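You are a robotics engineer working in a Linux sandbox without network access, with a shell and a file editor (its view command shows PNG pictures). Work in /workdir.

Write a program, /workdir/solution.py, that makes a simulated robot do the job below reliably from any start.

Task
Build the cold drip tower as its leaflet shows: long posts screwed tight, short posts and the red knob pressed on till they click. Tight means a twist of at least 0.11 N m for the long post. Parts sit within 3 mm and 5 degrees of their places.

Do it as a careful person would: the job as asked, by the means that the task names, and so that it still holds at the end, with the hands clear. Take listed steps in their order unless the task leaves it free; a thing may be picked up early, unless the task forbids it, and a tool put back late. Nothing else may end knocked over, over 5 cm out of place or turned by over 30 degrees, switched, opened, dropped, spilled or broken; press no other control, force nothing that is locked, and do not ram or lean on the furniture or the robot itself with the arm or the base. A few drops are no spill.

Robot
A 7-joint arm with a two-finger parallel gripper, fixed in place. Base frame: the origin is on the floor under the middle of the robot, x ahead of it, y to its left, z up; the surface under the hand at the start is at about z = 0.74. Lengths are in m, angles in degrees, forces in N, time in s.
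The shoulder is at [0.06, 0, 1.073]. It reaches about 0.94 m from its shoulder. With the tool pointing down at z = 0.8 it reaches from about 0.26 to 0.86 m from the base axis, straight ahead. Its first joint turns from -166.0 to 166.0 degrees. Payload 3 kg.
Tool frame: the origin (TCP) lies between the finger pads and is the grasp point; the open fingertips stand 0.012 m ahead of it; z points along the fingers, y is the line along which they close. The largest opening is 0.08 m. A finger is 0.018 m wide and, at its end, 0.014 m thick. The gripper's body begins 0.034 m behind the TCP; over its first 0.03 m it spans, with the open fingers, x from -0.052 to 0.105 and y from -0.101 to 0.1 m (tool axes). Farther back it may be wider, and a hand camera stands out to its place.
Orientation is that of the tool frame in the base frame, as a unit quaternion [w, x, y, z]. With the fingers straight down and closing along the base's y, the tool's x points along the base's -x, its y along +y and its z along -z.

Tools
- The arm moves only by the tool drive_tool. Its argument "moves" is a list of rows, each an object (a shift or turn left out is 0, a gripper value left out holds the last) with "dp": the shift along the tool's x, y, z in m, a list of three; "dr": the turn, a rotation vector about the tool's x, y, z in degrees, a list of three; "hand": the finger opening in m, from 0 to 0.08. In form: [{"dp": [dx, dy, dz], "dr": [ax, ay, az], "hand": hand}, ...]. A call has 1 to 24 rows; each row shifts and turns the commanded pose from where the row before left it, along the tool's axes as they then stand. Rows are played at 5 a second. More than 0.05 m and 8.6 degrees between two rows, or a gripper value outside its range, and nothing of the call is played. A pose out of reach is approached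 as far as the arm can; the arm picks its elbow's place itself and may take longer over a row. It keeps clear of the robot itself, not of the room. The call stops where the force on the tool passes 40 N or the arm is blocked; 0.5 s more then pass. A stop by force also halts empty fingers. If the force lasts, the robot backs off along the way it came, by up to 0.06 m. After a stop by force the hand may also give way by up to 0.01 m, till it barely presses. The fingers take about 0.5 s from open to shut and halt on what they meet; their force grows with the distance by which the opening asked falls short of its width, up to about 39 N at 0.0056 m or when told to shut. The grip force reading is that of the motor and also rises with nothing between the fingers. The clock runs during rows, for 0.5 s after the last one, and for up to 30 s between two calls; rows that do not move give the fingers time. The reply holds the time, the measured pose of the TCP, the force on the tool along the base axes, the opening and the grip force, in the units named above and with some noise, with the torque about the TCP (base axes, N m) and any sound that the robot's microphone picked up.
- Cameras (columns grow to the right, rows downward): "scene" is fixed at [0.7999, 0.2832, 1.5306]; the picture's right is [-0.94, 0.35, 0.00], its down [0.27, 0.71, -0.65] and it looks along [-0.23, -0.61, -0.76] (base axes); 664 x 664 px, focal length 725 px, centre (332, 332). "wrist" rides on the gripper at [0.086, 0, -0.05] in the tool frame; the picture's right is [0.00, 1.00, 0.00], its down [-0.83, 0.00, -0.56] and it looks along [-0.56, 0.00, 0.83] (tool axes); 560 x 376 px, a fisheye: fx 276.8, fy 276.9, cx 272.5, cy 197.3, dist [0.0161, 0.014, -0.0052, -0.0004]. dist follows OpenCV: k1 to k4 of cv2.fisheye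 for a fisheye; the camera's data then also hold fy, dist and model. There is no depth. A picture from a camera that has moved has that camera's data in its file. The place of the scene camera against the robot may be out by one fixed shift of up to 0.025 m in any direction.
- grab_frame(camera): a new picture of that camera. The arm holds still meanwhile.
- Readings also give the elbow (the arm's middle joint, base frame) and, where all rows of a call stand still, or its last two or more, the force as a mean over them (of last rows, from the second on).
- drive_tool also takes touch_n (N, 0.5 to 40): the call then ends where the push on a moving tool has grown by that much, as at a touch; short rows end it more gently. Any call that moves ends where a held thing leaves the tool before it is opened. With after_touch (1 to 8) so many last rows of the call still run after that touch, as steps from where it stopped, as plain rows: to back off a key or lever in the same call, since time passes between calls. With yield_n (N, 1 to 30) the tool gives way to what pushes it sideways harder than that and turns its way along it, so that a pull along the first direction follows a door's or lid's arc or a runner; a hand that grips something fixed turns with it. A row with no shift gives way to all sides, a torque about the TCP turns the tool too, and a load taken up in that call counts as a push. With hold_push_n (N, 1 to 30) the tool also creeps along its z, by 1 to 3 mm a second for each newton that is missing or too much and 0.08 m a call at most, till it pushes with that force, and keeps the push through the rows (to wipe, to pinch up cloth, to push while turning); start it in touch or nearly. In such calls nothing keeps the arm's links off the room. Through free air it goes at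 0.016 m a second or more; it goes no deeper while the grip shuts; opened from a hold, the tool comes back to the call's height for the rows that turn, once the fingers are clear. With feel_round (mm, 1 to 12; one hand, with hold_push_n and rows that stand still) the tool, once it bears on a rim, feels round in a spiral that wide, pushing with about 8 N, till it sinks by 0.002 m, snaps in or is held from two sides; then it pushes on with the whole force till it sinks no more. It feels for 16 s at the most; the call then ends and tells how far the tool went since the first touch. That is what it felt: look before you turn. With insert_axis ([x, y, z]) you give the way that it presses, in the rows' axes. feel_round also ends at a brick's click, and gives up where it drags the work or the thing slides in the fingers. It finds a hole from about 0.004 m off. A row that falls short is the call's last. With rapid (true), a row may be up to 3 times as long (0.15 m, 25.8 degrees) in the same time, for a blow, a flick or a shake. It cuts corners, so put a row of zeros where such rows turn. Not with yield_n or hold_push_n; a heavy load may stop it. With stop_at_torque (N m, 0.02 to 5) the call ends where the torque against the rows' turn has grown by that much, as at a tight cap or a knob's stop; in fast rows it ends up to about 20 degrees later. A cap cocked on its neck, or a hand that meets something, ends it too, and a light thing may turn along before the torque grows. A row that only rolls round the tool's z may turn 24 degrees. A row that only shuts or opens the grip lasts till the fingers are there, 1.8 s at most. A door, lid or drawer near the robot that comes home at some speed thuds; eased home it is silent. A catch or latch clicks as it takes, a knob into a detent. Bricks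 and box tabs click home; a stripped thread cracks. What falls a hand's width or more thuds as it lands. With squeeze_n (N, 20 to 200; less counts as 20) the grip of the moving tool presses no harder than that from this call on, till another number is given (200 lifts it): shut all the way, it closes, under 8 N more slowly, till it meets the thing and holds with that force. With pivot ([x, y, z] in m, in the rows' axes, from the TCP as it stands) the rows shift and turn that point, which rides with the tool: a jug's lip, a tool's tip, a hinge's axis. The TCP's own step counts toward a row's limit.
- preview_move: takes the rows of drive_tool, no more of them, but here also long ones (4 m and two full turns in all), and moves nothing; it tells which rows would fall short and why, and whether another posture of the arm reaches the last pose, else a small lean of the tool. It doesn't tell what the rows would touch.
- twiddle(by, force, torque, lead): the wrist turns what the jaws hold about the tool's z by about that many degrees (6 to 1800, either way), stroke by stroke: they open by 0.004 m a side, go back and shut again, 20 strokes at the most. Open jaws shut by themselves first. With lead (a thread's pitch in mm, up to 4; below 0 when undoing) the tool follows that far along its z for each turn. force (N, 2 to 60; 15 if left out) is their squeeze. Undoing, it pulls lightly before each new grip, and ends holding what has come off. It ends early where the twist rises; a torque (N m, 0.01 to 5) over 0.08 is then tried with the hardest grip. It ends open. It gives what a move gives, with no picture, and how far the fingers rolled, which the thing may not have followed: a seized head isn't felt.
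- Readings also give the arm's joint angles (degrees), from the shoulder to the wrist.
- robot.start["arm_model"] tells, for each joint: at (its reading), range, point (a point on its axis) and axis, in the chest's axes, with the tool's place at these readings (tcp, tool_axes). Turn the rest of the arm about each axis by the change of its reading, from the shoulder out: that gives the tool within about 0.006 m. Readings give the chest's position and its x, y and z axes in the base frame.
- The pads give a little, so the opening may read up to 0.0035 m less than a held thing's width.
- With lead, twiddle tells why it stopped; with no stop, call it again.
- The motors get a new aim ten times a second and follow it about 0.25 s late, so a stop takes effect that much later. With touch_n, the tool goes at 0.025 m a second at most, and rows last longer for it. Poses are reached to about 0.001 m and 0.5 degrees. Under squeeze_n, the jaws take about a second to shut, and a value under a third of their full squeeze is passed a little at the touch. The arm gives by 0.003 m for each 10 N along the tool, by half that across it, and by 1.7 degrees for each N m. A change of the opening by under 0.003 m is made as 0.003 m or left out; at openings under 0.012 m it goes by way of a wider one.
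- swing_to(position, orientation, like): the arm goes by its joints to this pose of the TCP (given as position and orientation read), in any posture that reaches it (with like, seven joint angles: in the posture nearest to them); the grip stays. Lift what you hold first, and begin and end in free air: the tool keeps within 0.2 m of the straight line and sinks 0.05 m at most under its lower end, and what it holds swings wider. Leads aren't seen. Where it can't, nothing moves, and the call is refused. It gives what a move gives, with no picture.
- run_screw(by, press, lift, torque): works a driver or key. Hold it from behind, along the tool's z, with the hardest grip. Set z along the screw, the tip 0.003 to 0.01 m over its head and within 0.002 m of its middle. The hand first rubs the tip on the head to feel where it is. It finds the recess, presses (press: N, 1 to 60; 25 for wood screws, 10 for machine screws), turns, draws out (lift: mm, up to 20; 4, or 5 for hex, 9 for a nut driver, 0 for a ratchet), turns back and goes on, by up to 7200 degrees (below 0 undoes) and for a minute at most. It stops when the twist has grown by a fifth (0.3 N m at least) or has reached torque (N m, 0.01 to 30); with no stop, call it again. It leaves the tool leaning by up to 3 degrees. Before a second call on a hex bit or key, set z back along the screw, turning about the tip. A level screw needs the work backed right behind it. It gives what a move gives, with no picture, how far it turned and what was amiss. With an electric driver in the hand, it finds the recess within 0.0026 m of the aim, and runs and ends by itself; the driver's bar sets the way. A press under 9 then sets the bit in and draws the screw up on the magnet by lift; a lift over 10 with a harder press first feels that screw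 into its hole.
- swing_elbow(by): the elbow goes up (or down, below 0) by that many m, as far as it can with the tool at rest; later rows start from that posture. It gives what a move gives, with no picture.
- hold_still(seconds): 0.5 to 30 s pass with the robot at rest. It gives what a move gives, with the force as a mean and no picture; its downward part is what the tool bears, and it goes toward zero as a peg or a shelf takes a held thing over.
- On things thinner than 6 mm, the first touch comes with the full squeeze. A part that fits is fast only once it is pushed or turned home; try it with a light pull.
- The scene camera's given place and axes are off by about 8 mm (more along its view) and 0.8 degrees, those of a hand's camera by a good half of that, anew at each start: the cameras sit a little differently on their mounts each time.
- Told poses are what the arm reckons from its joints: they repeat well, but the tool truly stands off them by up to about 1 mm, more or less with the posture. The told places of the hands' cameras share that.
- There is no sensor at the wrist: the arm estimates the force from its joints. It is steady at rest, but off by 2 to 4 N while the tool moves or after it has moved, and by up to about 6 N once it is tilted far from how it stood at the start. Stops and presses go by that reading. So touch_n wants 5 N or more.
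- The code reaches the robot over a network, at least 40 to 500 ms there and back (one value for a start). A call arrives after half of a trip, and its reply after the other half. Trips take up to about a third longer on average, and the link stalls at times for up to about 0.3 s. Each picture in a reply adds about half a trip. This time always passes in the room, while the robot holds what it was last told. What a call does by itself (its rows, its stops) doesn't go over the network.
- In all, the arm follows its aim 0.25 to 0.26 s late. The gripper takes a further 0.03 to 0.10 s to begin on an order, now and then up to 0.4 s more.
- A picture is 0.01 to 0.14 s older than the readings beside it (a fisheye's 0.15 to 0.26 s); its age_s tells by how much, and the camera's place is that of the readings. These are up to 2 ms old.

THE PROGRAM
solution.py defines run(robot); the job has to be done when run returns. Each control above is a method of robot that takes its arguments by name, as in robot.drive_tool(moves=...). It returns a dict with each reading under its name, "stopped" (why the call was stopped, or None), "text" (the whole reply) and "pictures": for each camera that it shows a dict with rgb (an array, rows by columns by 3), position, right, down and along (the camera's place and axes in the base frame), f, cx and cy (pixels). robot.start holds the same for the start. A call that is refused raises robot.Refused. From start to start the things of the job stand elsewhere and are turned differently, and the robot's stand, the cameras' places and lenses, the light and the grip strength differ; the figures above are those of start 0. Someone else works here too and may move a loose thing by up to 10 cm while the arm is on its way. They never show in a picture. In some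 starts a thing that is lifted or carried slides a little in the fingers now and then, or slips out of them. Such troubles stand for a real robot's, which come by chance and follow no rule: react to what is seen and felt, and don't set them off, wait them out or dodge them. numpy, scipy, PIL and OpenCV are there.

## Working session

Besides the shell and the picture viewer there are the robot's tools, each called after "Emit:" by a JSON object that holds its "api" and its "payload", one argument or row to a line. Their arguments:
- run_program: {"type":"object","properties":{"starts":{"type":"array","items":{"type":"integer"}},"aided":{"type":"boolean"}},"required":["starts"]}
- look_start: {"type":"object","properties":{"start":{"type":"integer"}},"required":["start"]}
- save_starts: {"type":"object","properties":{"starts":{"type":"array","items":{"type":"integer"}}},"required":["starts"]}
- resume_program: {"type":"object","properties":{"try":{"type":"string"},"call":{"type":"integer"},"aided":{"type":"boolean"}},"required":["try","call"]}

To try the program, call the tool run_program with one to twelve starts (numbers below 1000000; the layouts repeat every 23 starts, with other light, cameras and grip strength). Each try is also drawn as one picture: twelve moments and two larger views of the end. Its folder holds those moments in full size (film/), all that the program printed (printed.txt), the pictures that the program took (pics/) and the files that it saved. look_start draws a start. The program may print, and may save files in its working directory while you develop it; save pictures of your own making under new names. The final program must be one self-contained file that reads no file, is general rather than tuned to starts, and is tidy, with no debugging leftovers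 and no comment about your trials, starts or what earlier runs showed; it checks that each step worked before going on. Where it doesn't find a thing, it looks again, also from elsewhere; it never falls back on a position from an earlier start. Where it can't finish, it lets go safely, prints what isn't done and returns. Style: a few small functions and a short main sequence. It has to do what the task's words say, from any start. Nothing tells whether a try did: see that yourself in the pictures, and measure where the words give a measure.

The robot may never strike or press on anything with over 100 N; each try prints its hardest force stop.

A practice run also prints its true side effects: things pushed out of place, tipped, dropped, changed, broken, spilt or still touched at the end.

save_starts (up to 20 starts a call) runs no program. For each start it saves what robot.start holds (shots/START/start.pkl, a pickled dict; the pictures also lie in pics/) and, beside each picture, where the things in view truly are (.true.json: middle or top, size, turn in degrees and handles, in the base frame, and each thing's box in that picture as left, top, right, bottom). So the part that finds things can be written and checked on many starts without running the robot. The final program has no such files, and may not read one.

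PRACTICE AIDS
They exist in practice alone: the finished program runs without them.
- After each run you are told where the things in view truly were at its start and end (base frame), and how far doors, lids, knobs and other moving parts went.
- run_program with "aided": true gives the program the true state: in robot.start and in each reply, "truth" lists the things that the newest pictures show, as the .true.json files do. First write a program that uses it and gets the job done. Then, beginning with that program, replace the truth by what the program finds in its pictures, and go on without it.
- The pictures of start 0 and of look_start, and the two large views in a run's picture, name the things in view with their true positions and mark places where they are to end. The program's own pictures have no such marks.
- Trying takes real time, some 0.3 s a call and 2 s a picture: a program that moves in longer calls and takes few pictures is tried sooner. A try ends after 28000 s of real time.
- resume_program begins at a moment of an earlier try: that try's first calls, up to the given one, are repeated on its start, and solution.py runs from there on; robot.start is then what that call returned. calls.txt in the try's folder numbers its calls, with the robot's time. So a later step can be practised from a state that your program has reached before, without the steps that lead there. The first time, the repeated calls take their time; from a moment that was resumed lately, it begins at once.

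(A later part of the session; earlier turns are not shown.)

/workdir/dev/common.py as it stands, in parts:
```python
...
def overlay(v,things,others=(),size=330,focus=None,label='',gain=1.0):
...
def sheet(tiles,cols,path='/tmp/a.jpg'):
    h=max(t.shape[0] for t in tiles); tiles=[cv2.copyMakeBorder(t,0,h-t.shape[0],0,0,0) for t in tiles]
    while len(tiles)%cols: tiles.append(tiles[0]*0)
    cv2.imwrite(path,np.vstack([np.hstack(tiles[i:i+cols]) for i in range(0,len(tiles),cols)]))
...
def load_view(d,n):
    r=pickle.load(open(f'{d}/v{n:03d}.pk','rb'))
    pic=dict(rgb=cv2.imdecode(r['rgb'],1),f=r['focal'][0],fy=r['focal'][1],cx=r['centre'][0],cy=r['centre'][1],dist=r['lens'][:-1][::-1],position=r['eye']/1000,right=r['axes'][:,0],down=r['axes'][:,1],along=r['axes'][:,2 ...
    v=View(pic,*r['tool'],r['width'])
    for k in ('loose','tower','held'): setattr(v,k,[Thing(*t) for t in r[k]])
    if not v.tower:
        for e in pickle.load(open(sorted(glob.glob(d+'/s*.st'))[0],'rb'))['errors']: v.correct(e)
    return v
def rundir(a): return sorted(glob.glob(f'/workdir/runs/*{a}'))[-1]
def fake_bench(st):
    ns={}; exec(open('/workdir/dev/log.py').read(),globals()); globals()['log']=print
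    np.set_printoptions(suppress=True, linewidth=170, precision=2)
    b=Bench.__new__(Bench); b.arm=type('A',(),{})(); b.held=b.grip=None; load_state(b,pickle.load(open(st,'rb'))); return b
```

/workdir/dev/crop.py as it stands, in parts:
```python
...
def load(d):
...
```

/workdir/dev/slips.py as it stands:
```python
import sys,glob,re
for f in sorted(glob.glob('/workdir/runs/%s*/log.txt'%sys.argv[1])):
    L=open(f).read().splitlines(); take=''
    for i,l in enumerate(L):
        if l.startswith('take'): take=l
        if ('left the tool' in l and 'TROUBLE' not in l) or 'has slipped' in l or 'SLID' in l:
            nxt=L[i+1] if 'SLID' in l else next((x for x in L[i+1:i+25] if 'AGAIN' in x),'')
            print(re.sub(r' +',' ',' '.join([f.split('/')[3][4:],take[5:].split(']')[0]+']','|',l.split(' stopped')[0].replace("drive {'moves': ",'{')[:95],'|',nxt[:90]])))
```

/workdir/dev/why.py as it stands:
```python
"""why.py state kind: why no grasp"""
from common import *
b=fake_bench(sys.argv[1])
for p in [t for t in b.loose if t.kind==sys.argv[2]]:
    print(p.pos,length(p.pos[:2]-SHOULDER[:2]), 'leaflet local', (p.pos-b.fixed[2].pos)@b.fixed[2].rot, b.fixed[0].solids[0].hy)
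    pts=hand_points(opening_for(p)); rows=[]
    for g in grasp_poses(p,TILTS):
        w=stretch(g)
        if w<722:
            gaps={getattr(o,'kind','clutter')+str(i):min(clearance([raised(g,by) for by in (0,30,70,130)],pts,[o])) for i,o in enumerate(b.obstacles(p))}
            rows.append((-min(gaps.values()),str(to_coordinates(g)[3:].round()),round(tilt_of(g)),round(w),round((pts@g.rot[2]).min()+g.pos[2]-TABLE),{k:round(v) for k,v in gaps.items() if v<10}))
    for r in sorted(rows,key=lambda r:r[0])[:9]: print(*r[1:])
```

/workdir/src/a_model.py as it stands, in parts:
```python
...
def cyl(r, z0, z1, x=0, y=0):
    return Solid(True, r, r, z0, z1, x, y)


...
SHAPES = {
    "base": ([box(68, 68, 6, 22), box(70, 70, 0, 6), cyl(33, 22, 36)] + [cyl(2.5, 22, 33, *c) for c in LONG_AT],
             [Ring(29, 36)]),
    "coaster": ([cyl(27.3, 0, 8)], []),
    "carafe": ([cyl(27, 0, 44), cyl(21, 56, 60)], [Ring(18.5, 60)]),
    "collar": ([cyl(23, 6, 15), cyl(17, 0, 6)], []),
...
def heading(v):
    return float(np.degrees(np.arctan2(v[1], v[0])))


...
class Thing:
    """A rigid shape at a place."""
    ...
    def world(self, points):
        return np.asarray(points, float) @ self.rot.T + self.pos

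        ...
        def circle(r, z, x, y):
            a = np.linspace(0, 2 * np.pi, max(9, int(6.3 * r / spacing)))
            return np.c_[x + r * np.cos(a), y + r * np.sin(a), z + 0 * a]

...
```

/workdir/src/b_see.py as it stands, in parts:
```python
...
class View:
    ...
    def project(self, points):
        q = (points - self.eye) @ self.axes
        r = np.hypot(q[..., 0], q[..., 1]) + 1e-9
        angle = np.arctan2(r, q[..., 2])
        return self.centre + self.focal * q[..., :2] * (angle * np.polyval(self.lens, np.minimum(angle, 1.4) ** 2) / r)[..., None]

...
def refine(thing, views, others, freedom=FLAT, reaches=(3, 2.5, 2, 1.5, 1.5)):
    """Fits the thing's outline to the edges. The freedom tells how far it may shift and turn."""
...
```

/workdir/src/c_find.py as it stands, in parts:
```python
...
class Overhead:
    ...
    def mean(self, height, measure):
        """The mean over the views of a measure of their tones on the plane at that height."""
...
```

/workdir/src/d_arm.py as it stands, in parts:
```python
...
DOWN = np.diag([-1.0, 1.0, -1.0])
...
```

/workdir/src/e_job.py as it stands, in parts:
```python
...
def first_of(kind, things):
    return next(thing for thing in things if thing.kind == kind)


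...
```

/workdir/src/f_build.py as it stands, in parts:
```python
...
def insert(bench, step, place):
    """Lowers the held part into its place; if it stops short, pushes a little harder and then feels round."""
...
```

```bash
cd /workdir/dev && python why.py ../runs/020_start102/s028.st lid; cat > /tmp/t.py <<'E'
import sys; sys.path.insert(0,'/workdir/dev')
from common import *
d=rundir('020_start102'); b=fake_bench(d+'/s028.st')
def sheetlines(t):
    s=t.solids[0]; P=[]
    for a,c in (((0,-s.hy,s.z0),(0,s.hy,s.z0)),((0,-s.hy,s.z1),(0,s.hy,s.z1)),((0,-s.hy,s.z0),(0,-s.hy,s.z1)),((0,s.hy,s.z0),(0,s.hy,s.z1))): P.append(np.linspace(a,c,80))
    return t.world(np.vstack(P))
tiles=[]
for n in (5,6,7,117):
    v=load_view(d,n); im=overlay(v,[],size=640,label=str(n))
    for t in b.fixed[:1]:
        for p in v.project(sheetlines(t))*640/560: cv2.circle(im,(int(p[0]),int(p[1])),1,(0,255,0),-1)
    tiles.append(im)
sheet(tiles,2)
print(b.fixed[0].pos, heading(b.fixed[2].rot[:,0]))
E
python /tmp/t.py
```

```text
[893.01  96.19 740.  ] 838.5411550562599 leaflet local [ -73.93 -282.84 -265.  ] 223.27815166246089
[164. -19.  -5.] 20 701 5 {'long post12': 4, 'leaflet21': -2, 'leaflet22': -2}
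[133. -14. -14.] 20 716 5 {'leaflet21': -1, 'leaflet22': -2, 'leaflet23': 4}
[146. -26. -16.] 30 690 4 {'long post12': 1, 'leaflet21': -2, 'leaflet22': -2}
[180. -20.   0.] 20 699 5 {'long post12': -2, 'leaflet21': -2, 'leaflet22': 4}
[111. -22. -44.] 48 711 4 {'leaflet21': -2, 'leaflet22': -2, 'leaflet23': 1}
[109. -24. -50.] 54 711 5 {'leaflet21': -2, 'leaflet22': -2, 'leaflet23': 3}
[124. -32. -38.] 48 687 4 {'long post12': 10, 'leaflet21': -2, 'leaflet22': -2}
[148. -17. -10.] 20 707 5 {'leaflet21': -2, 'leaflet22': -2}
[131. -21. -22.] 30 702 4 {'long post12': 10, 'leaflet21': -2, 'leaflet22': -2}
[ 975.56  376.63 1005.  ] -1.7558423951312645
```

View /tmp/a.jpg

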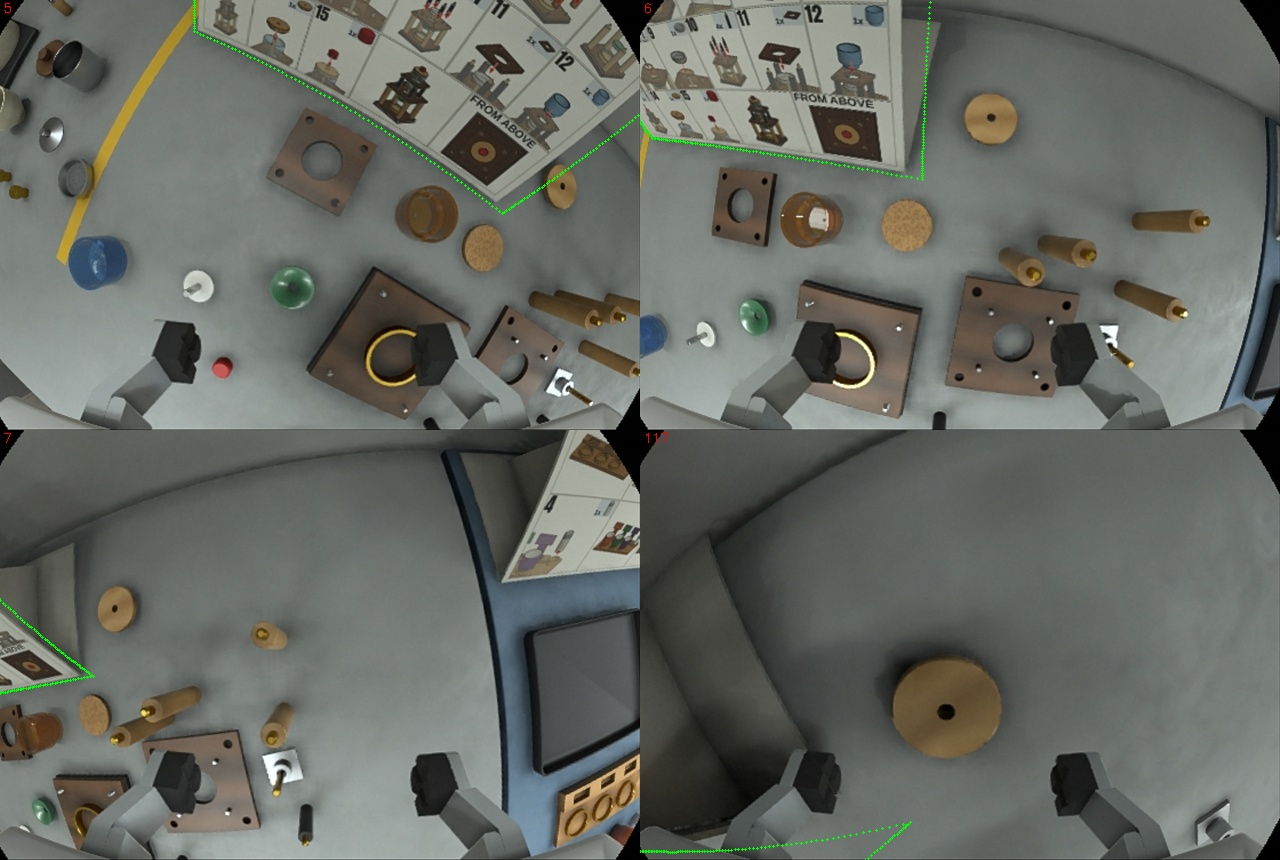

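```bash
cd /workdir && for f in runs/01[5-9]*/full.txt runs/020*/full.txt; do if grep -q "was blocked" $f; then echo $f; grep -B14 -m2 "was blocked" $f | grep -E "^position|orientation|joint angles|elbow|blocked|wrist_force|^moment" | cut -c1-110; fi; done; python - <<'E'
import re,glob,numpy as np
for f in sorted(glob.glob('/workdir/runs/0[12][089]_*/full.txt')):
    t=open(f).read()
    J=np.array([eval(x) for x in re.findall(r'joint angles: (.*)',t)])
    print(f.split('/')[3],len(J),'swing',t.count('swing_elbow'),'|j3|>20',(abs(J[:,2])>20).sum(),'max',abs(J[:,2]).max(),'j6 max',J[:,5].max(),'j5',abs(J[:,4]).max())
import pickle
s=pickle.load(open(glob.glob('/workdir/shots/1/start.pkl')[0],'rb'))
print(s['arm_model']); print(s['pictures']['scene']['position'])
E
```

```text
runs/017_start18/full.txt
position: [0.6323, -0.1282, 1.1817]
orientation: [0.002, 0.636, 0.772, -0.01]
wrist_force: [0.3, -1.7, -0.7]
moment: [0.25, 0.06, -0.08]
joint angles: [8.6, 4.9, -21.8, 96.4, 0.7, 79.4, 65.8]
elbow: [0.1672, -0.015, 1.381]
stopped in row 5: the arm was blocked; the commanded pose is now the measured one
position: [0.6312, -0.1291, 1.1823]
orientation: [-0.001, 0.637, 0.771, -0.014]
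wrist_force: [1.0, -1.5, -0.5]
moment: [0.28, 0.09, -0.04]
joint angles: [8.6, 5.0, -21.9, 96.2, 0.4, 80.0, 65.8]
elbow: [0.1672, -0.015, 1.381]
stopped in row 2: the arm was blocked (forearm on something outside); the commanded pose is now the measured o
runs/020_start1/full.txt
position: [0.4805, -0.0355, 0.8173]
orientation: [-0.58, 0.013, 0.815, -0.018]
wrist_force: [-2.3, -4.4, 0.2]
moment: [0.2, -0.09, -0.51]
joint angles: [-143.7, -62.5, 133.5, 93.7, 20.9, 112.8, -25.8]
elbow: [0.342, 0.133, 1.169]
stopped in row 20: the arm was blocked; the commanded pose is now the measured one
position: [0.4822, -0.0359, 0.8245]
orientation: [-0.594, 0.006, 0.805, -0.008]
wrist_force: [0.0, -2.0, 0.5]
moment: [0.09, 0.07, -0.08]
joint angles: [-143.5, -64.2, 132.1, 91.6, 21.3, 116.2, -28.3]
elbow: [0.3451, 0.134, 1.161]
stopped in row 7: the arm was blocked (forearm on something outside); the commanded pose is now the measured o
010_start0 94 swing 0 |j3|>20 12 max 30.5 j6 max 71.9 j5 38.0
018_start1 505 swing 3 |j3|>20 32 max 40.8 j6 max 71.8 j5 39.0
018_start12 510 swing 22 |j3|>20 104 max 45.1 j6 max 75.3 j5 40.2
018_start18 361 swing 2 |j3|>20 30 max 38.9 j6 max 100.5 j5 39.0
018_start2 135 swing 1 |j3|>20 3 max 30.1 j6 max 77.2 j5 22.7
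018_start20 508 swing 3 |j3|>20 42 max 32.6 j6 max 102.6 j5 62.4
018_start5 559 swing 17 |j3|>20 125 max 45.9 j6 max 74.3 j5 39.6
019_start22 291 swing 19 |j3|>20 105 max 84.1 j6 max 114.7 j5 164.0
019_start3 272 swing 26 |j3|>20 122 max 150.8 j6 max 111.6 j5 100.4
019_start4 266 swing 23 |j3|>20 108 max 66.6 j6 max 101.4 j5 104.5
020_start1 284 swing 9 |j3|>20 74 max 143.5 j6 max 121.6 j5 60.8
020_start102 363 swing 5 |j3|>20 26 max 36.6 j6 max 71.1 j5 42.7
020_start105 397 swing 19 |j3|>20 128 max 160.6 j6 max 80.6 j5 60.6
020_start12 295 swing 12 |j3|>20 56 max 45.3 j6 max 70.9 j5 72.7
020_start2 350 swing 5 |j3|>20 56 max 38.0 j6 max 100.8 j5 51.6
020_start20 349 swing 3 |j3|>20 39 max 38.9 j6 max 102.1 j5 53.0
{'at': [13.08, -32.72, 0.05, 156.81, 0.01, 55.87, 13.13], 'range': [[-164.0, 164.0], [-99.0, 99.0], [-164.0, 164.0], [6.0, 174.0], [-164.0, 164.0], [-33.0, 179.0], [-209.0, 119.0]], 'point': [[0.06, 0.0, 0.0], [0.06, 0.0, 0.0], [-0.1064, -0.0386, 0.2659], [-0.0388, -0.0229, 0.3104], [0.316, 0.0597, 0.1636], [0.316, 0.0597, 0.1636], [0.4018, 0.0797, 0.0566]], 'axis': [[0.0, 0.0, 1.0], [-0.2262, 0.9741, 0.0], [-0.5266, -0.1223, 0.8413], [-0.2269, 0.9739, -0.0005], [0.8066, 0.1877, -0.5604], [-0.2269, 0.9739, -0.0004], [0.0009, -0.0002, -1.0]], 'slides': [False, False, False, False, False, False, False], 'tcp': [0.4019, 0.0797, -0.0434], 'tool_axes': [[-1.0, 0.0004, -0.0009], [0.0004, 1.0, -0.0002], [0.0009, -0.0002, -1.0]]}
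[ 0.381  -0.5138  1.3787]
```

```bash
cd /workdir && n=$(grep -n TROUBLE runs/020_start105/log.txt | head -1 | cut -d: -f1); sed -n "$((n-30)),\$p" runs/020_start105/log.txt | grep -vE "'moves': 2\}" | cut -c1-170 | head -120
```

```text
  FELT
    #414 t975 drive {'moves': 5, 'hold_push_n': 8, 'feel_round': 3} [ 619.8  209.6 1004.9] F [1.6, 1.4, 1.9] w 7.0  stopped in row 5: it sank and bears again, or is held 
  down [ 1.3  3.  -5.1]
    view 116
  tower 0.57 [-0.4 -0.1] -0.08
  placed 0.6 [-0.1  0.   0. ] 0.04
== STATE call 418 lid real 839
take lid [ 13.9 352.3 759.5  45.    0.   -0. ] 99.0
    view 117
  seen 0.73 [-0.3  0.3 -0. ]
    #423 t990 drive {'moves': 8, 'touch_n': 7} [401.7  85.2 759.4] F [-0.5, 1.5, 2.6] w 80.1  
    view 118
  at [ 0.1  0.1 -0.1] 0.52 [-0.5  0.1 -0. ]
    view 119
  shut 0.49 [-0.6  0.7 -0.1]
bring [  21.3  605.8 1004.3   52.2    0.1    0.2] 28.64
    view 120
  grip 0.51 0.51 0.43 [ 0.2 -0.1  0.1]
  tower 0.66 [0.2 0.1] 0.14
  carrier 0.47 [-0.8 -1. ]
    #431 t1002 drive {'moves': 20, 'touch_n': 6} [ 624.5  219.1 1028.6] F [1.7, 2.0, 2.8] w 55.6  stopped in row 7: the force on the tool changed by as much as was asked;
  down [ 0.9  0.1 24.4]
    #432 t1004 drive {'moves': 17, 'touch_n': 8} [ 624.7  218.7 1028.3] F [2.5, 1.4, 2.4] w 55.6  stopped in row 4: the force on the tool changed by as much as was asked;
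  down [ 1.1 -0.3 24.1]
  FELT
    #433 t1021 drive {'moves': 5, 'hold_push_n': 8, 'feel_round': 3} [ 626.2  218.  1027.8] F [-0.3, 2.3, 8.0] w 55.4  
  down [ 2.6 -0.9 23.6]
  TROUBLE the lid does not go into its place
  spot room 59.99
bring [ 12.5 400.1 759.3  46.8   0.1   0.2] 73.19
    view 121
  SLID 0.24 0.24 0.43 [-1.6 -2.6  2.2]
    #439 t1033 drive {'moves': 11, 'touch_n': 6.0} [450.7  86.8 759.8] F [-0.1, 1.7, 1.9] w 55.4  stopped in row 8: the force on the tool changed by as much as was asked;
  down [-0.6 -0.6  2.5]
    view 122
  set 0.69 [0.6 2.  0. ]
    #445 t1043 swing {'by': 0.3} [ 563.1  246.8 1013.6] F [0.5, 1.8, 1.4] w 69.5  
    view 123
    #449 t1050 swing {'by': 0.3} [ 598.   160.7 1013. ] F [-0.7, 1.5, 2.1] w 69.5  
    view 124
    #453 t1057 swing {'by': 0.3} [ 683.6  194.6 1013.2] F [0.5, 3.1, 1.8] w 69.5  
    view 125
  TOWER AGAIN 0.49 [-1.   0.4  0. ]
== STATE call 455 lid real 970
take lid [ 12.8 401.  759.5  45.    0.   -0. ] 70.69
    view 126
  seen 0.7 [ 0.4 -0.2 -0. ]
    #460 t1074 drive {'moves': 8, 'touch_n': 7} [451.3  88.4 759.2] F [0.0, 1.5, 1.1] w 79.6  
    view 127
  at [-0.1 -0.3 -0.3] 0.53 [-0.2  0.4 -0. ]
    view 128
  shut 0.52 [-0.3  0.6 -0. ]
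bring [  21.3  603.9 1004.2   50.6    0.1    0.1] 29.08
    view 129
  grip 0.51 0.51 0.41 [ 0.1 -0.   0.1]
  tower 0.67 [ 1.1 -0.4] 0.35
  carrier 0.48 [-0.1 -0.1]
    #468 t1087 drive {'moves': 20, 'touch_n': 6} [ 623.7  218.3 1027.6] F [0.5, 0.2, 3.4] w 55.6  stopped in row 7: the force on the tool changed by as much as was asked;
  down [ 0.1 -0.3 23.4]
    #469 t1088 drive {'moves': 16, 'touch_n': 8} [ 624.4  217.7 1027.6] F [0.1, 0.5, 4.1] w 55.6  stopped in row 4: the force on the tool changed by as much as was asked;
  down [ 0.8 -0.9 23.4]
  FELT
    #470 t1106 drive {'moves': 5, 'hold_push_n': 8, 'feel_round': 3} [ 624.2  219.7 1026.9] F [0.0, 0.7, 8.5] w 55.6  
  down [ 0.6  1.1 22.7]
  TROUBLE the lid does not go into its place
  spot room 60.1
bring [ 12.4 399.9 759.2  45.3   0.1   0.1] 73.27
    view 130
  SLID 0.13 0.23 0.43 [-1.5 -2.4  2.2]
    #476 t1118 drive {'moves': 10, 'touch_n': 6.0} [451.1  86.4 759.6] F [0.5, 0.6, 2.7] w 55.6  stopped in row 6: the force on the tool changed by as much as was asked; 
  down [ 0.5 -0.1  2.4]
    view 131
  set 0.67 [ 1.3  1.3 -0. ]
    #482 t1129 swing {'by': 0.3} [ 563.5  246.1 1013.2] F [0.0, 0.6, 0.6] w 69.5  
    view 132
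    #486 t1135 swing {'by': 0.3} [ 597.3  160.7 1012.3] F [0.0, 1.4, 1.9] w 69.5  
    view 133
    #490 t1142 swing {'by': 0.3} [ 684.4  194.1 1012.8] F [-0.6, 1.7, 2.4] w 69.5  
    view 134
  TOWER AGAIN 0.51 [-0.9  0.6  0. ]
== STATE call 492 lid real 1098
take lid [ 12.7 401.5 759.5  45.    0.   -0. ] 70.79
    #494 t1155 swing {'by': 0.3} [450.4  89.4 819.8] F [-1.1, 1.0, 2.2] w 69.5  
    view 135
  seen 0.72 [-0.2 -0.1 -0. ]
    #499 t1161 drive {'moves': 8, 'touch_n': 7} [450.4  87.7 758.8] F [0.2, 1.5, 2.2] w 79.6  
    view 136
  at [-1.1 -0.4 -0.7] 0.48 [-0.6  0.2 -0. ]
    view 137
  shut 0.5 [-0.9  1.2 -0.1]
bring [  21.2  603.2 1003.8   50.4   -0.1    0.4] 29.21
    #505 t1172 swing {'by': 0.3} [ 621.7  220.1 1047.4] F [0.1, 1.9, -1.2] w 55.9  
    view 138
  grip 0.51 0.51 0.51 [ 0.1 -0.1  0. ]
  tower 0.66 [ 1.  -0.5] 0.31
  carrier 0.48 [-0.   0.1]
    #509 t1177 drive {'moves': 20, 'touch_n': 6} [ 623.6  218.3 1027.7] F [-0.4, 0.2, 2.4] w 55.6  stopped in row 7: the force on the tool changed by as much as was asked
  down [ 0.4  0.6 23.9]
    #510 t1178 drive {'moves': 16, 'touch_n': 8} [ 623.7  217.6 1027.1] F [0.4, 0.4, 1.0] w 55.6  stopped in row 4: the force on the tool changed by as much as was asked;
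  down [ 0.5 -0.1 23.3]
  FELT
    #511 t1198 drive {'moves': 5, 'hold_push_n': 8, 'feel_round': 3} [ 622.8  218.7 1003.7] F [1.0, 1.5, 3.7] w 55.4  stopped in row 5: it sank and bears again, or is hel
  down [-0.1  1.6 -0. ]
    view 139
  tower 0.64 [-0.1  0.1] -0.03
  placed 0.65 [-0.4  0.3  0.1] 0.13
== STATE call 515 knob real 1207
take knob [ 52.2 595.3 755.   45.    0.   -0. ] 85.0
    #518 t1210 swing {'by': 0.3} [425.2 470.4 814.7] F [-1.5, 0.7, 1.3] w 69.4  
    view 140
  seen 0.63 [-0.4  0.2 -0. ]
    #523 t1216 drive {'moves': 7, 'touch_n': 7} [424.3 471.  755.6] F [0.4, 0.6, 2.0] w 43.3  
    view 141
  at [0.  0.2 0.6] 0.75 [-0.2  0.1  0. ]
    view 142
  shut 0.74 [-0.2  0.5  0. ]
bring [  21.3  606.3 1016.8   45.5   -0.     0. ] 5.8
    #530 t1227 swing {'by': 0.3} [ 625.1  220.8 1044.8] F [-1.6, 0.5, 1.1] w 20.7  
    view 143
  grip 0.73 0.73 0.7 [-0.1  0.1  0.1]
```

```bash
cd /workdir && n=$(grep -n TROUBLE runs/020_start12/log.txt | head -1 | cut -d: -f1); sed -n "$((n-12)),$((n+42))p" runs/020_start12/log.txt | grep -vE "swing" | cut -c1-150 | tr '\n' '|' | sed 's/| *view/,/g' | tr '|' '\n'; python dev/slips.py 0[12][0-9] 2>/dev/null | grep -v SLID | cut -c1-220 | head -50
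```

```text
take large shelf [  4.7 633.1 754.5  89.9   0.   -0. ] 34.55
    #207 t677 drive {'moves': 2} [690.5  51.3 814.8] F [-1.4, 0.4, -0.4] w 66.0  , 62
  seen 0.77 [-0.   0.3  0. ]
    #210 t681 drive {'moves': 7, 'touch_n': 7} [691.3  51.4 754.1] F [-0.4, 1.1, 1.3] w 66.0  , 63
  at [ 0.3 -0.5 -0.4] 0.59 [-0.3  0.1 -0. ]
    #212 t683 drive {'moves': 2} [691.3  51.3 754.1] F [-0.1, 0.7, 1.2] w 42.8  , 64
  shut 0.69 [ 0.1  0.6 -0.3]
bring [ 21.1 710.  880.8  72.5   0.   -0.3] 29.71
    #215 t689 drive {'moves': 18} [723.4 253.1 919.4] F [-0.4, 0.6, 1.0] w 0.0  stopped in row 15: the held thing left the tool; the commanded pose is
  TROUBLE the arm did not get through (stopped in row 15: the held thing left the tool; the commanded pose is now the measured one)
    #216 t690 drive {'moves': 2} [723.3 253.2 919.5] F [-0.5, 0.5, 0.8] w 55.8  
    #219 t695 drive {'moves': 2} [723.3 252.9 979.8] F [-2.1, -0.2, -0.4] w 80.0  , 65
  AGAIN large shelf [0.16, 0.11, 0.07, 0.18] (array([732.8, 260.3, 772.5]), 0), 66
  CLOSER 0.23 [735.8 257.5 772.5] 0, 67, 68, 69, 70, 71, 72, 73, 74, 75
  AGAIN large shelf [0.16, 0.08, 0.06, 0.08] (array([150.1, 493.2, 750.5]), 0), 76, 77, 78
  CLOSER 0.1 [143.1 478.5 750.5] 0, 79, 80, 81, 82, 83, 84, 85, 86, 87
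  AGAIN large shelf [0.18, 0.11, 0.07, 0.1] (array([129.9, 476.1, 750.5]), 0), 88, 89, 90
  CLOSER 0.13 [143.6 464.6 750.5] 0
  TROUBLE the large shelf is not to be seen
    #281 t867 drive {'moves': 2} [123.3 469.2 842. ] F [0.5, -0.8, -0.2] w 80.0  
== STATE call 282 large shelf real 656
take large shelf [ 23.3 627.5 920.   70.3   0.   -0. ] 51.01
    #285 t878 drive {'moves': 2} [636.2 247.7 980.6] F [-0.6, 0.8, 0.6] w 66.0  
start5 long post [-18.6 744.4 837. 45. 0. -0. ] | #216 t622 {4} [ 766.4 -237.2 882.1] F [0.9, -1.9, -0.1] w 0.0 | AGAIN long post [(0.66, array([ 765.5, -237.8, 740. ]), 0)]
start1 long post [-10.4 825.5 837. 164.8 -9.7 -2.6] | TROUBLE the long post has slipped from the fingers | AGAIN long post [(0.64, array([ 787. , -168.8, 740. ]), 0)]
start1 spreader [ 32.3 821. 759.5 195.9 -19.3 5.4] | #226 t724 {24} [500.4 499.3 784.4] F [-1.9, 0.2, 1.2] w 0.0 | AGAIN spreader [(0.59, array([537.3, 498.3, 740. ]), 0)]
start1 small shelf [ 44.2 483.2 754.5 46.1 0. -0. ] | #376 t982 {24} [ 571.2 240.7 1005. ] F [1.0, -0.7, -0.9] w 0.0 | AGAIN small shelf [(0.65, array([430.1, 281.5, 740. ]), 0)]
start12 short post [-11.5 441.3 798. 45. 0. -0. ] | #272 t821 {24} [662.4 119.5 904.1] F [-2.5, -0.6, 0.4] w 0.0 THUD | AGAIN short post [(0.73, array([644.1, 83.4, 740. ]), 0)]
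start12 small shelf [ 33.5 790.4 754.5 -23.6 0. -0. ] | #364 t1009 {4} [718.8 436.6 799.5] F [-0.3, 0.3, -1.1] w 0.0 | AGAIN small shelf [(0.69, array([723., 408., 740.]), 0)]
start12 small shelf [ 33.8 789. 754.5 -20.6 0. -0. ] | #387 t1059 {24} [558.4 379.7 914.2] F [-1.3, 2.9, 1.6] w 0.0 THUD | AGAIN small shelf [(0.4, array([638.9, 373.3, 740. ]), 0)]
start12 small shelf [ 34.7 666.5 757. 51.5 27.6 -30.2] | #406 t1096 {4} [608.4 380.7 801.3] F [0.4, 0.9, 2.4] w 0.0 | AGAIN small shelf [(0.68, array([634.2, 373.2, 740. ]), 0)]
start3 collar [ 44.3 500.2 758. 15. 0. -0. ] | #69 t174 {20} [486.5 326.1 818.3] F [-0.2, 0.3, -0.2] w 0.0 | AGAIN collar [(0.57, array([453. , 340.1, 740. ]), 0)]
start3 long post [ 2.8 806.5 837. 195.2 -9.7 2.6] | #156 t549 {4} [864.6 39.2 881.5] F [-1.1, -0.5, -0.1] w 0.0 | AGAIN long post [(0.61, array([865.8, 38. , 740. ]), 0)]
start5 short post [ -7.6 514. 798. 45. 0. -0. ] | #318 t944 {4} [569.4 -67.6 842. ] F [1.7, -2.0, -1.6] w 0.0 | AGAIN short post [(0.7, array([574. , -71.9, 740. ]), 0)]
start5 short post [ 1.5 527.9 798. 45. 0. -0. ] | #373 t1058 {4} [587.6 13.6 843.6] F [0.9, -2.0, 0.2] w 0.0 | AGAIN short post [(0.71, array([584.9, 13.6, 740. ]), 0)]
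start5 blue glass [ 39.5 671. 788. 45. 0. -0. ] | #525 t1388 {8} [577.3 426.6 836.1] F [-0.5, -2.2, 0.4] w 0.0 | AGAIN blue glass [(0.12, array([645.3, 431. , 740. ]), 0)]
start1 spreader [ 53. 625.2 759.5 45. 0. -0. ] | #235 t724 {4} [436.8 498.2 803.6] F [-0.7, -0.3, -0.5] w 0.0 | AGAIN spreader [0.61, 0.04] (array([430.6, 498.9, 747.5]), 0)
start12 blue glass [ 38.4 816.3 788. 149.6 -8.6 -5. ] | #35 t99 {4} [699.3 505. 832. ] F [-1.4, -0.6, -0.4] w 0.0 | AGAIN blue glass [0.18, 0.03, 0.0, 0.0, 0.0] (array([734. , 553.4, 769. ]), 90)
start2 long post [ 5.5 754.3 837. 45. 0. -0. ] | TROUBLE the long post has slipped from the fingers | AGAIN long post [0.51, 0.01] (array([836.3, 267.7, 750.8]), 90)
start5 short post [ 10.2 555.1 798. 45. 0. -0. ] | TROUBLE the short post has slipped from the fingers | AGAIN short post [0.66, 0.37] (array([515.1, 60.1, 778.5]), 0)
start22 rod [-20.3 549.2 812. 45. 0. -0. ] | #33 t92 {4} [ 574.9 -190.7 856.1] F [0.6, 0.6, -1.8] w 0.0 | AGAIN rod [0.56, 0.0] (array([ 575.3, -191. , 781.7]), 0)
start22 long post [-34.2 588.8 760.8 59.1 -18.6 7.2] | #396 t862 {4} [ 547.8 -330.5 805.3] F [1.2, -0.9, -0.8] w 0.0 | AGAIN long post [0.67, 0.0] (array([ 575.3, -401.6, 751.8]), 90)
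start4 long post [-25.4 594.9 761.8 73.5 30.4 -38. ] | #160 t308 {23} [ 597.2 -253.8 809. ] F [-0.1, -0.8, -0.5] w 0.0 THUD | AGAIN long post [0.68, 0.01] (array([ 603.4, -271.3, 751.5]), 90)
start1 short post [ 3.3 420.3 798. 45. 0. -0. ] | #312 t841 {16} [513.4 59.5 857.5] F [0.0, -1.8, -0.7] w 0.0 | AGAIN short post [0.71, 0.0] (array([637. , 44. , 747.7]), 90)
start12 large shelf [ 4.7 633.1 754.5 89.9 0. -0. ] | #215 t689 {18} [723.4 253.1 919.4] F [-0.4, 0.6, 1.0] w 0.0 | AGAIN large shelf [0.16, 0.11, 0.07, 0.18] (array([732.8, 260.3, 772.5]), 0)
start2 small shelf [ 59.8 746.1 754.5 30.1 0. -0. ] | #381 t974 {24} [581.2 521.6 797.8] F [-0.2, 0.3, 0.7] w 0.0 | AGAIN small shelf [0.73, 0.06] (array([523.4, 559.9, 745. ]), 0)
```

```bash
cd /workdir && ls runs/020_start12/film | head -20; python - <<'E'
import cv2
a=cv2.imread('/workdir/runs/020_start12/film.png'); cv2.imwrite('/tmp/b.jpg',a[600:])
E
```

```text
00_0s.png
01_30s.png
02_71s.png
03_111s.png
04_142s.png
05_182s.png
06_237s.png
07_349s.png
08_494s.png
09_827s.png
10_1033s.png
11_1270s.png
```

View /tmp/b.jpg

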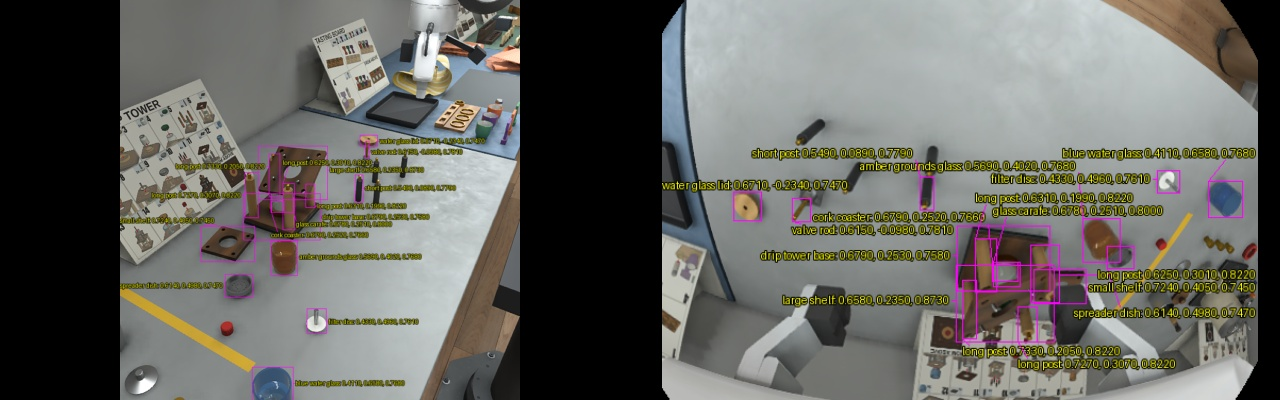

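```bash
cd /workdir && for r in 018_start1 018_start5 018_start18 018_start20 020_start2 020_start20 020_start102 020_start105; do echo "## $r"; sed -n '/STATE call [0-9]* rod/,$p' runs/$r/log.txt | grep -E "STATE|down|FELT|carrier|placed|TOP|SNAP|grip |SLID" | sed -E 's/== STATE call [0-9]+ /\n/; s/ real.*//; s/ +/ /g; s/#.*SNAP.*/SNAP/; s/\[ /[/g' | head -34 | tr '\n' ';' | sed 's/;;/\n/g'; echo; done; cd dev; cat > /tmp/t.py <<'E'
import sys; sys.path.insert(0,'/workdir/dev')
from common import *
d=rundir('020_start105'); tiles=[]
for n in (115,116,120,123,124,125,129,138):
    v=load_view(d,n); T=v.tower+v.held; rod=first_of('rod',T)
    tiles.append(overlay(v,[rod]+v.held,T,320,focus=rod,label=str(n)))
sheet(tiles,4)
E
python /tmp/t.py
```

```text
## 018_start1
;rod; grip 0.64 0.73 [-1.4 0.1 0.1] 4.14; carrier 0.49 [-0.1 -0. ]; down [0.6 0.1 1.1]; placed 0.84 [0.4 -0.3 -0. ] 0.11
lid; grip 0.68 0.68 [0.1 0.3 -0.2] 0.19; down [0.3 -0. 0.2]; grip 0.53 0.49 [-0.1 0.8 -0.1] 0.84; carrier 0.49 [0.2 -0.1]; down [-0.6 0.4 0.4]; placed 0.68 [-0.4 0.4 0.1] 0.15
knob; SLID [0.2 -0.2 0. ]; grip 0.43 0.65 [3.5 -0.2 -2.9] 3.74; carrier 0.51 [0.1 0.1]; down [0.5 -0.2 11.8]; down [1. 0.2 11.7]; FELT; down [-2.9 -0.9 5.1]; SLID [-0.3 5.1 0. ]; grip 0.53 0.73 [0.1 -0. 0.6] 0.43; down [0.5 0.3 1.9]
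knob; SLID [-0.1 -0.3 0. ]; grip 0.43 0.73 [2.8 -0. -2.7] 3.56; carrier 0.36 [-0.4 0.1]; down [0.7 0.2 11.7]; down [0.6 1.2 11.5]; FELT;
## 018_start5
;rod; grip 0.68 0.68 [-1.3 0.1 -0. ] 2.4; carrier 0.54 [-0. -0.2]; down [0.1 -0.8 0.8]; placed 0.77 [-0.3 -0.2 -0. ] 0.15
lid; grip 0.55 0.47 [-0.2 0.3 -0.2] 1.2; carrier 0.51 [-0.1 -0.4]; down [0.4 -0.2 0.5]; placed 0.71 [0.4 -0.2 0.2] 0.07
knob; SLID [-0.1 -0.1 0. ]; grip 0.49 0.66 [3.1 0.2 -2.1] 2.47; carrier 0.47 [-0. -0.]; down [0.4 0.4 11.3]; down [0.8 0.3 11.3]; FELT; down [2.6 0.4 11.2]; grip 0.65 0.64 [-0.5 -0.4 -0.1] 0.35; down [0.2 0.7 2.2]
knob; SLID [0.1 -0.1 -0. ]; grip 0.46 0.64 [3.1 0.7 -2.3] 3.01; carrier 0.51 [-0.1 0. ]; down [0.6 1.1 11.6]; down [0.7 0.4 11.5]; FELT; down [0.7 -1.7 11.2]; grip 0.72 0.72 [-0.3 -0.3 0.1] 0.19; down [0.4 0.9 2.1];
## 018_start18
;rod; grip 0.67 0.69 [-1.5 0.4 0. ] 4.89; carrier 0.48 [0.8 -0.8]; down [0.9 -0.7 1.1]; placed 0.79 [0.2 -0.2 -0. ] 0.16
lid; grip 0.52 0.52 [-0.7 0.5 0.2] 0.17; carrier 0.41 [0.1 -0.3]; down [0. 0.3 -0. ]; placed 0.67 [-1.4 0.7 0.1] 0.3
knob; SLID [-0.6 -0.3 0. ]; grip 0.45 0.58 [2. 0.6 -2. ] 2.18; carrier 0.53 [-0.1 0.2]; down [0.4 0.3 10.9]; down [0.4 -0.4 11. ]; FELT; down [0.2 -2.5 10.8]; grip 0.63 0.63 [0.4 0.3 0.1] 0.09; down [0. -0.5 1.8]
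knob; SLID [0.4 0.2 -0. ]; grip 0.42 0.62 [3.1 1. -2.3] 2.83; carrier 0.61 [0.2 -0.1]; down [0.8 -0.3 11.2]; down [0.4 0.1 11.2]; FELT; down [-1.6 -3. 4.4]; SNAP; placed 0.36 [0.3 0.9 0.2] 0.25;
## 018_start20
;rod; grip 0.67 0.65 [-1.1 0.7 -0. ] 3.29; carrier 0.57 [-0.1 0.4]; down [1. -0.6 0.7]; placed 0.81 [0.3 -0.4 -0.1] 0.22
lid; SLID [-0.3 -0.2 -0.2]; grip 0.62 0.8 [1.2 0.1 0.6] 0.48; down [0.7 -0.3 0.5]; grip 0.5 0.53 [-0.6 1.2 -0.5] 1.6; carrier 0.56 [0. -0.2]; down [-0.2 0.3 0.4]; placed 0.72 [-0.7 -0.4 -0. ] 0.28
knob; SLID [-0. -0.3 -0. ]; grip 0.36 0.63 [3. 0.7 -2.7] 3.46; carrier 0.49 [-0.3 0.1]; down [0.6 0.1 11.5]; down [-0.1 -0.5 11.7]; FELT; down [0.1 -3.8 5. ]; grip 0.66 0.67 [-0.3 0.5 -0. ] 0.04; down [0.1 0.2 2.5]
knob; SLID [0.3 -0.2 0. ]; grip 0.38 0.67 [3.1 0.5 -2.7] 3.5; carrier 0.57 [0.4 -0.2]; down [0.6 0.5 11.4]; down [0.3 0.2 11.3]; FELT;
## 020_start2
;rod; grip 0.41 0.41 0.49 [-0.1 0.1 -0.2]; carrier 0.47 [0.7 -0.2]; down [-0. 0.6 0.8]; placed 0.65 [-0.2 1. -0. ] 0.07
lid; grip 0.49 0.49 0.39 [0.2 0. -0.3]; carrier 0.4 [0.2 0.8]; down [-0.1 -0. -0.1]; placed 0.69 [-0.2 -0.8 0. ] 0.22
knob; SLID 0.51 0.51 0.71 [0.4 0.7 -2.1]; carrier 0.65 [-0.1 0.3]; down [-0.3 -0.3 2.2]; SNAP; placed 0.57 [1.3 1.2 0.1] 0.03
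end;
## 020_start20
;rod; grip 0.55 0.55 0.66 [0.2 -0.1 0.5]; carrier 0.56 [0.6 0.6]; down [0.1 -0.2 1.4]; placed 0.78 [0.1 0.6 -0. ] 0.12
lid; SLID 0.7 0.73 0.7 [-0.2 0.7 0.2]; down [0.8 -0.5 -0.1]; grip 0.55 0.55 0.49 [0.1 -0. 0.1]; carrier 0.55 [0.1 0.3]; down [-0.4 -0. 0.3]; placed 0.68 [0. -1.1 0.1] 0.11
knob; grip 0.72 0.72 0.52 [0.3 -0.1 0.2]; carrier 0.64 [0.2 0. ]; down [0.4 0.2 2.5]; SNAP; placed 0.75 [-0.4 1.3 0.1] 0.05
end;
## 020_start102
;rod; grip 0.67 0.67 0.68 [0.1 -0. -0.5]; carrier 0.56 [0.7 0.1]; down [-1.1 0.1 0.6]; placed 0.7 [-0.7 0.7 -0.1] 0.1
lid
lid
lid
lid
lid
lid
lid
lid
end;
## 020_start105
;rod; SLID 0.47 0.44 0.75 [4.6 9.8 -6.9]; carrier 0.48 [0.2 0.6]; down [0.5 0.2 7.2]; down [0.5 0.1 7.2]; FELT; down [1.3 3. -5.1]; placed 0.6 [-0.1 0. 0. ] 0.04
lid; grip 0.51 0.51 0.43 [0.2 -0.1 0.1]; carrier 0.47 [-0.8 -1. ]; down [0.9 0.1 24.4]; down [1.1 -0.3 24.1]; FELT; down [2.6 -0.9 23.6]; SLID 0.24 0.24 0.43 [-1.6 -2.6 2.2]; down [-0.6 -0.6 2.5]
lid; grip 0.51 0.51 0.41 [0.1 -0. 0.1]; carrier 0.48 [-0.1 -0.1]; down [0.1 -0.3 23.4]; down [0.8 -0.9 23.4]; FELT; down [0.6 1.1 22.7]; SLID 0.13 0.23 0.43 [-1.5 -2.4 2.2]; down [0.5 -0.1 2.4]
lid; grip 0.51 0.51 0.51 [0.1 -0.1 0. ]; carrier 0.48 [-0. 0.1]; down [0.4 0.6 23.9];
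```

View /tmp/a.jpg

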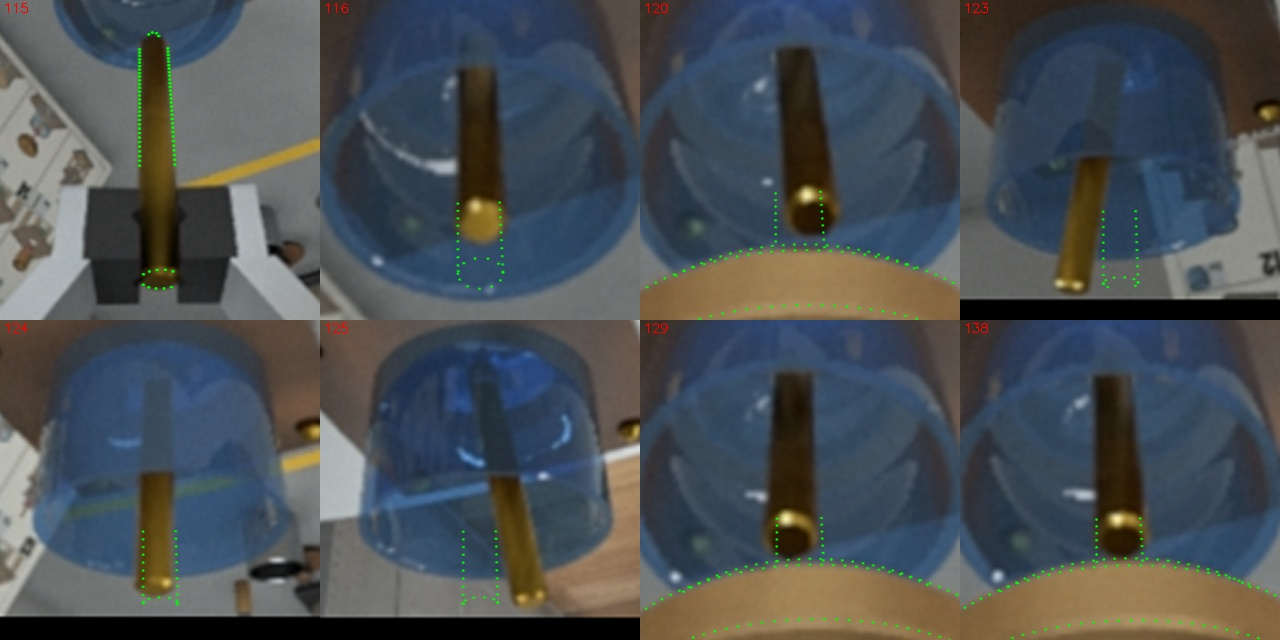

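```bash
cd /workdir/dev && cat > /tmp/t.py <<'E'
import sys; sys.path.insert(0,'/workdir/dev')
from common import *
obs={}
for d in sorted(glob.glob('/workdir/runs/01[78]_*')+glob.glob('/workdir/runs/020_*')):
    for f in sorted(glob.glob(d+'/v*.pk')):
        r=pickle.load(open(f,'rb'))
        if r['held'] and r['held'][0][0] in('rod',) and r['tool'][1][2,2]<-.999: obs.setdefault(r['held'][0][0],[]).append((d[-9:],load_view(d,int(f[-6:-3]))))
V=obs['rod']; print(len(V))
def sc(solids,ret=False):
    SHAPES['rod']=(solids,[]); out=[]
    for n,v in V:
        t=Thing('rod',v.hand.pos+v.hand.rot[:,2]*66,v.hand.rot@DOWN)
        f=refine(t,[v],[],(0.15,0.15,1,0.01,0.01,1),(4,3,2,2)); out.append((f.score,f.thing.pos[2]-t.pos[2],f.thing))
    return out
for r in (3.3,3.4,3.5,3.6,3.7):
    for top in (69,70,71.5):
        o=sc([cyl(r,4,top),cyl(1.5,0,4)]); print(r,top,np.mean([a[0] for a in o]).round(3),np.array([a[1] for a in o]).round(1))
o=sc([cyl(3.5,4,70),cyl(1.5,0,4)])
sheet([overlay(v,[a[2]],[],420,focus=a[2],label=n)[:,130:290] for (n,v),a in zip(V,o)][:8],8)
E
python /tmp/t.py
```

```text
8
3.3 69 0.6 [1.2 0.4 0.7 0.9 0.3 1.  1.1 0.4]
3.3 70 0.617 [1.4 0.8 0.9 0.2 1.  0.8 0.5 1.3]
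3.3 71.5 0.622 [ 0.3  0.3 -0.3 -0.1  0.6  0.1  0.4  0.8]
3.4 69 0.606 [-0.3  0.1  0.9 -0.4  0.2  1.6  0.9  0.3]
3.4 70 0.636 [1.4 0.9 0.8 0.2 1.1 1.4 0.5 1.4]
3.4 71.5 0.631 [ 0.2  0.2 -0.4 -0.2  0.5  0.   0.3  0.8]
3.5 69 0.593 [ 1.5  0.   0.9 -0.4  0.1  1.6  0.3  0.3]
3.5 70 0.623 [1.3 0.9 0.6 0.7 1.1 1.3 0.8 1.5]
3.5 71.5 0.611 [ 0.2  0.1 -0.4 -0.2  0.3 -0.1  0.1  0.7]
3.6 69 0.545 [ 0.3 -0.   1.  -0.5  0.   1.7 -0.2  0.3]
3.6 70 0.581 [1.2 1.  0.5 0.5 1.2 1.3 0.9 1.6]
3.6 71.5 0.565 [-0.1 -0.   0.  -0.3  0.1 -0.1 -0.   0.6]
3.7 69 0.473 [ 0.3 -0.1  1.1 -0.4  0.1  0.7 -0.3  0.3]
3.7 70 0.528 [1.1 1.3 0.5 0.5 1.4 1.2 0.8 1.6]
3.7 71.5 0.501 [-0.2 -0.1 -0.8 -0.5 -0.  -0.2 -0.1  0.4]
```

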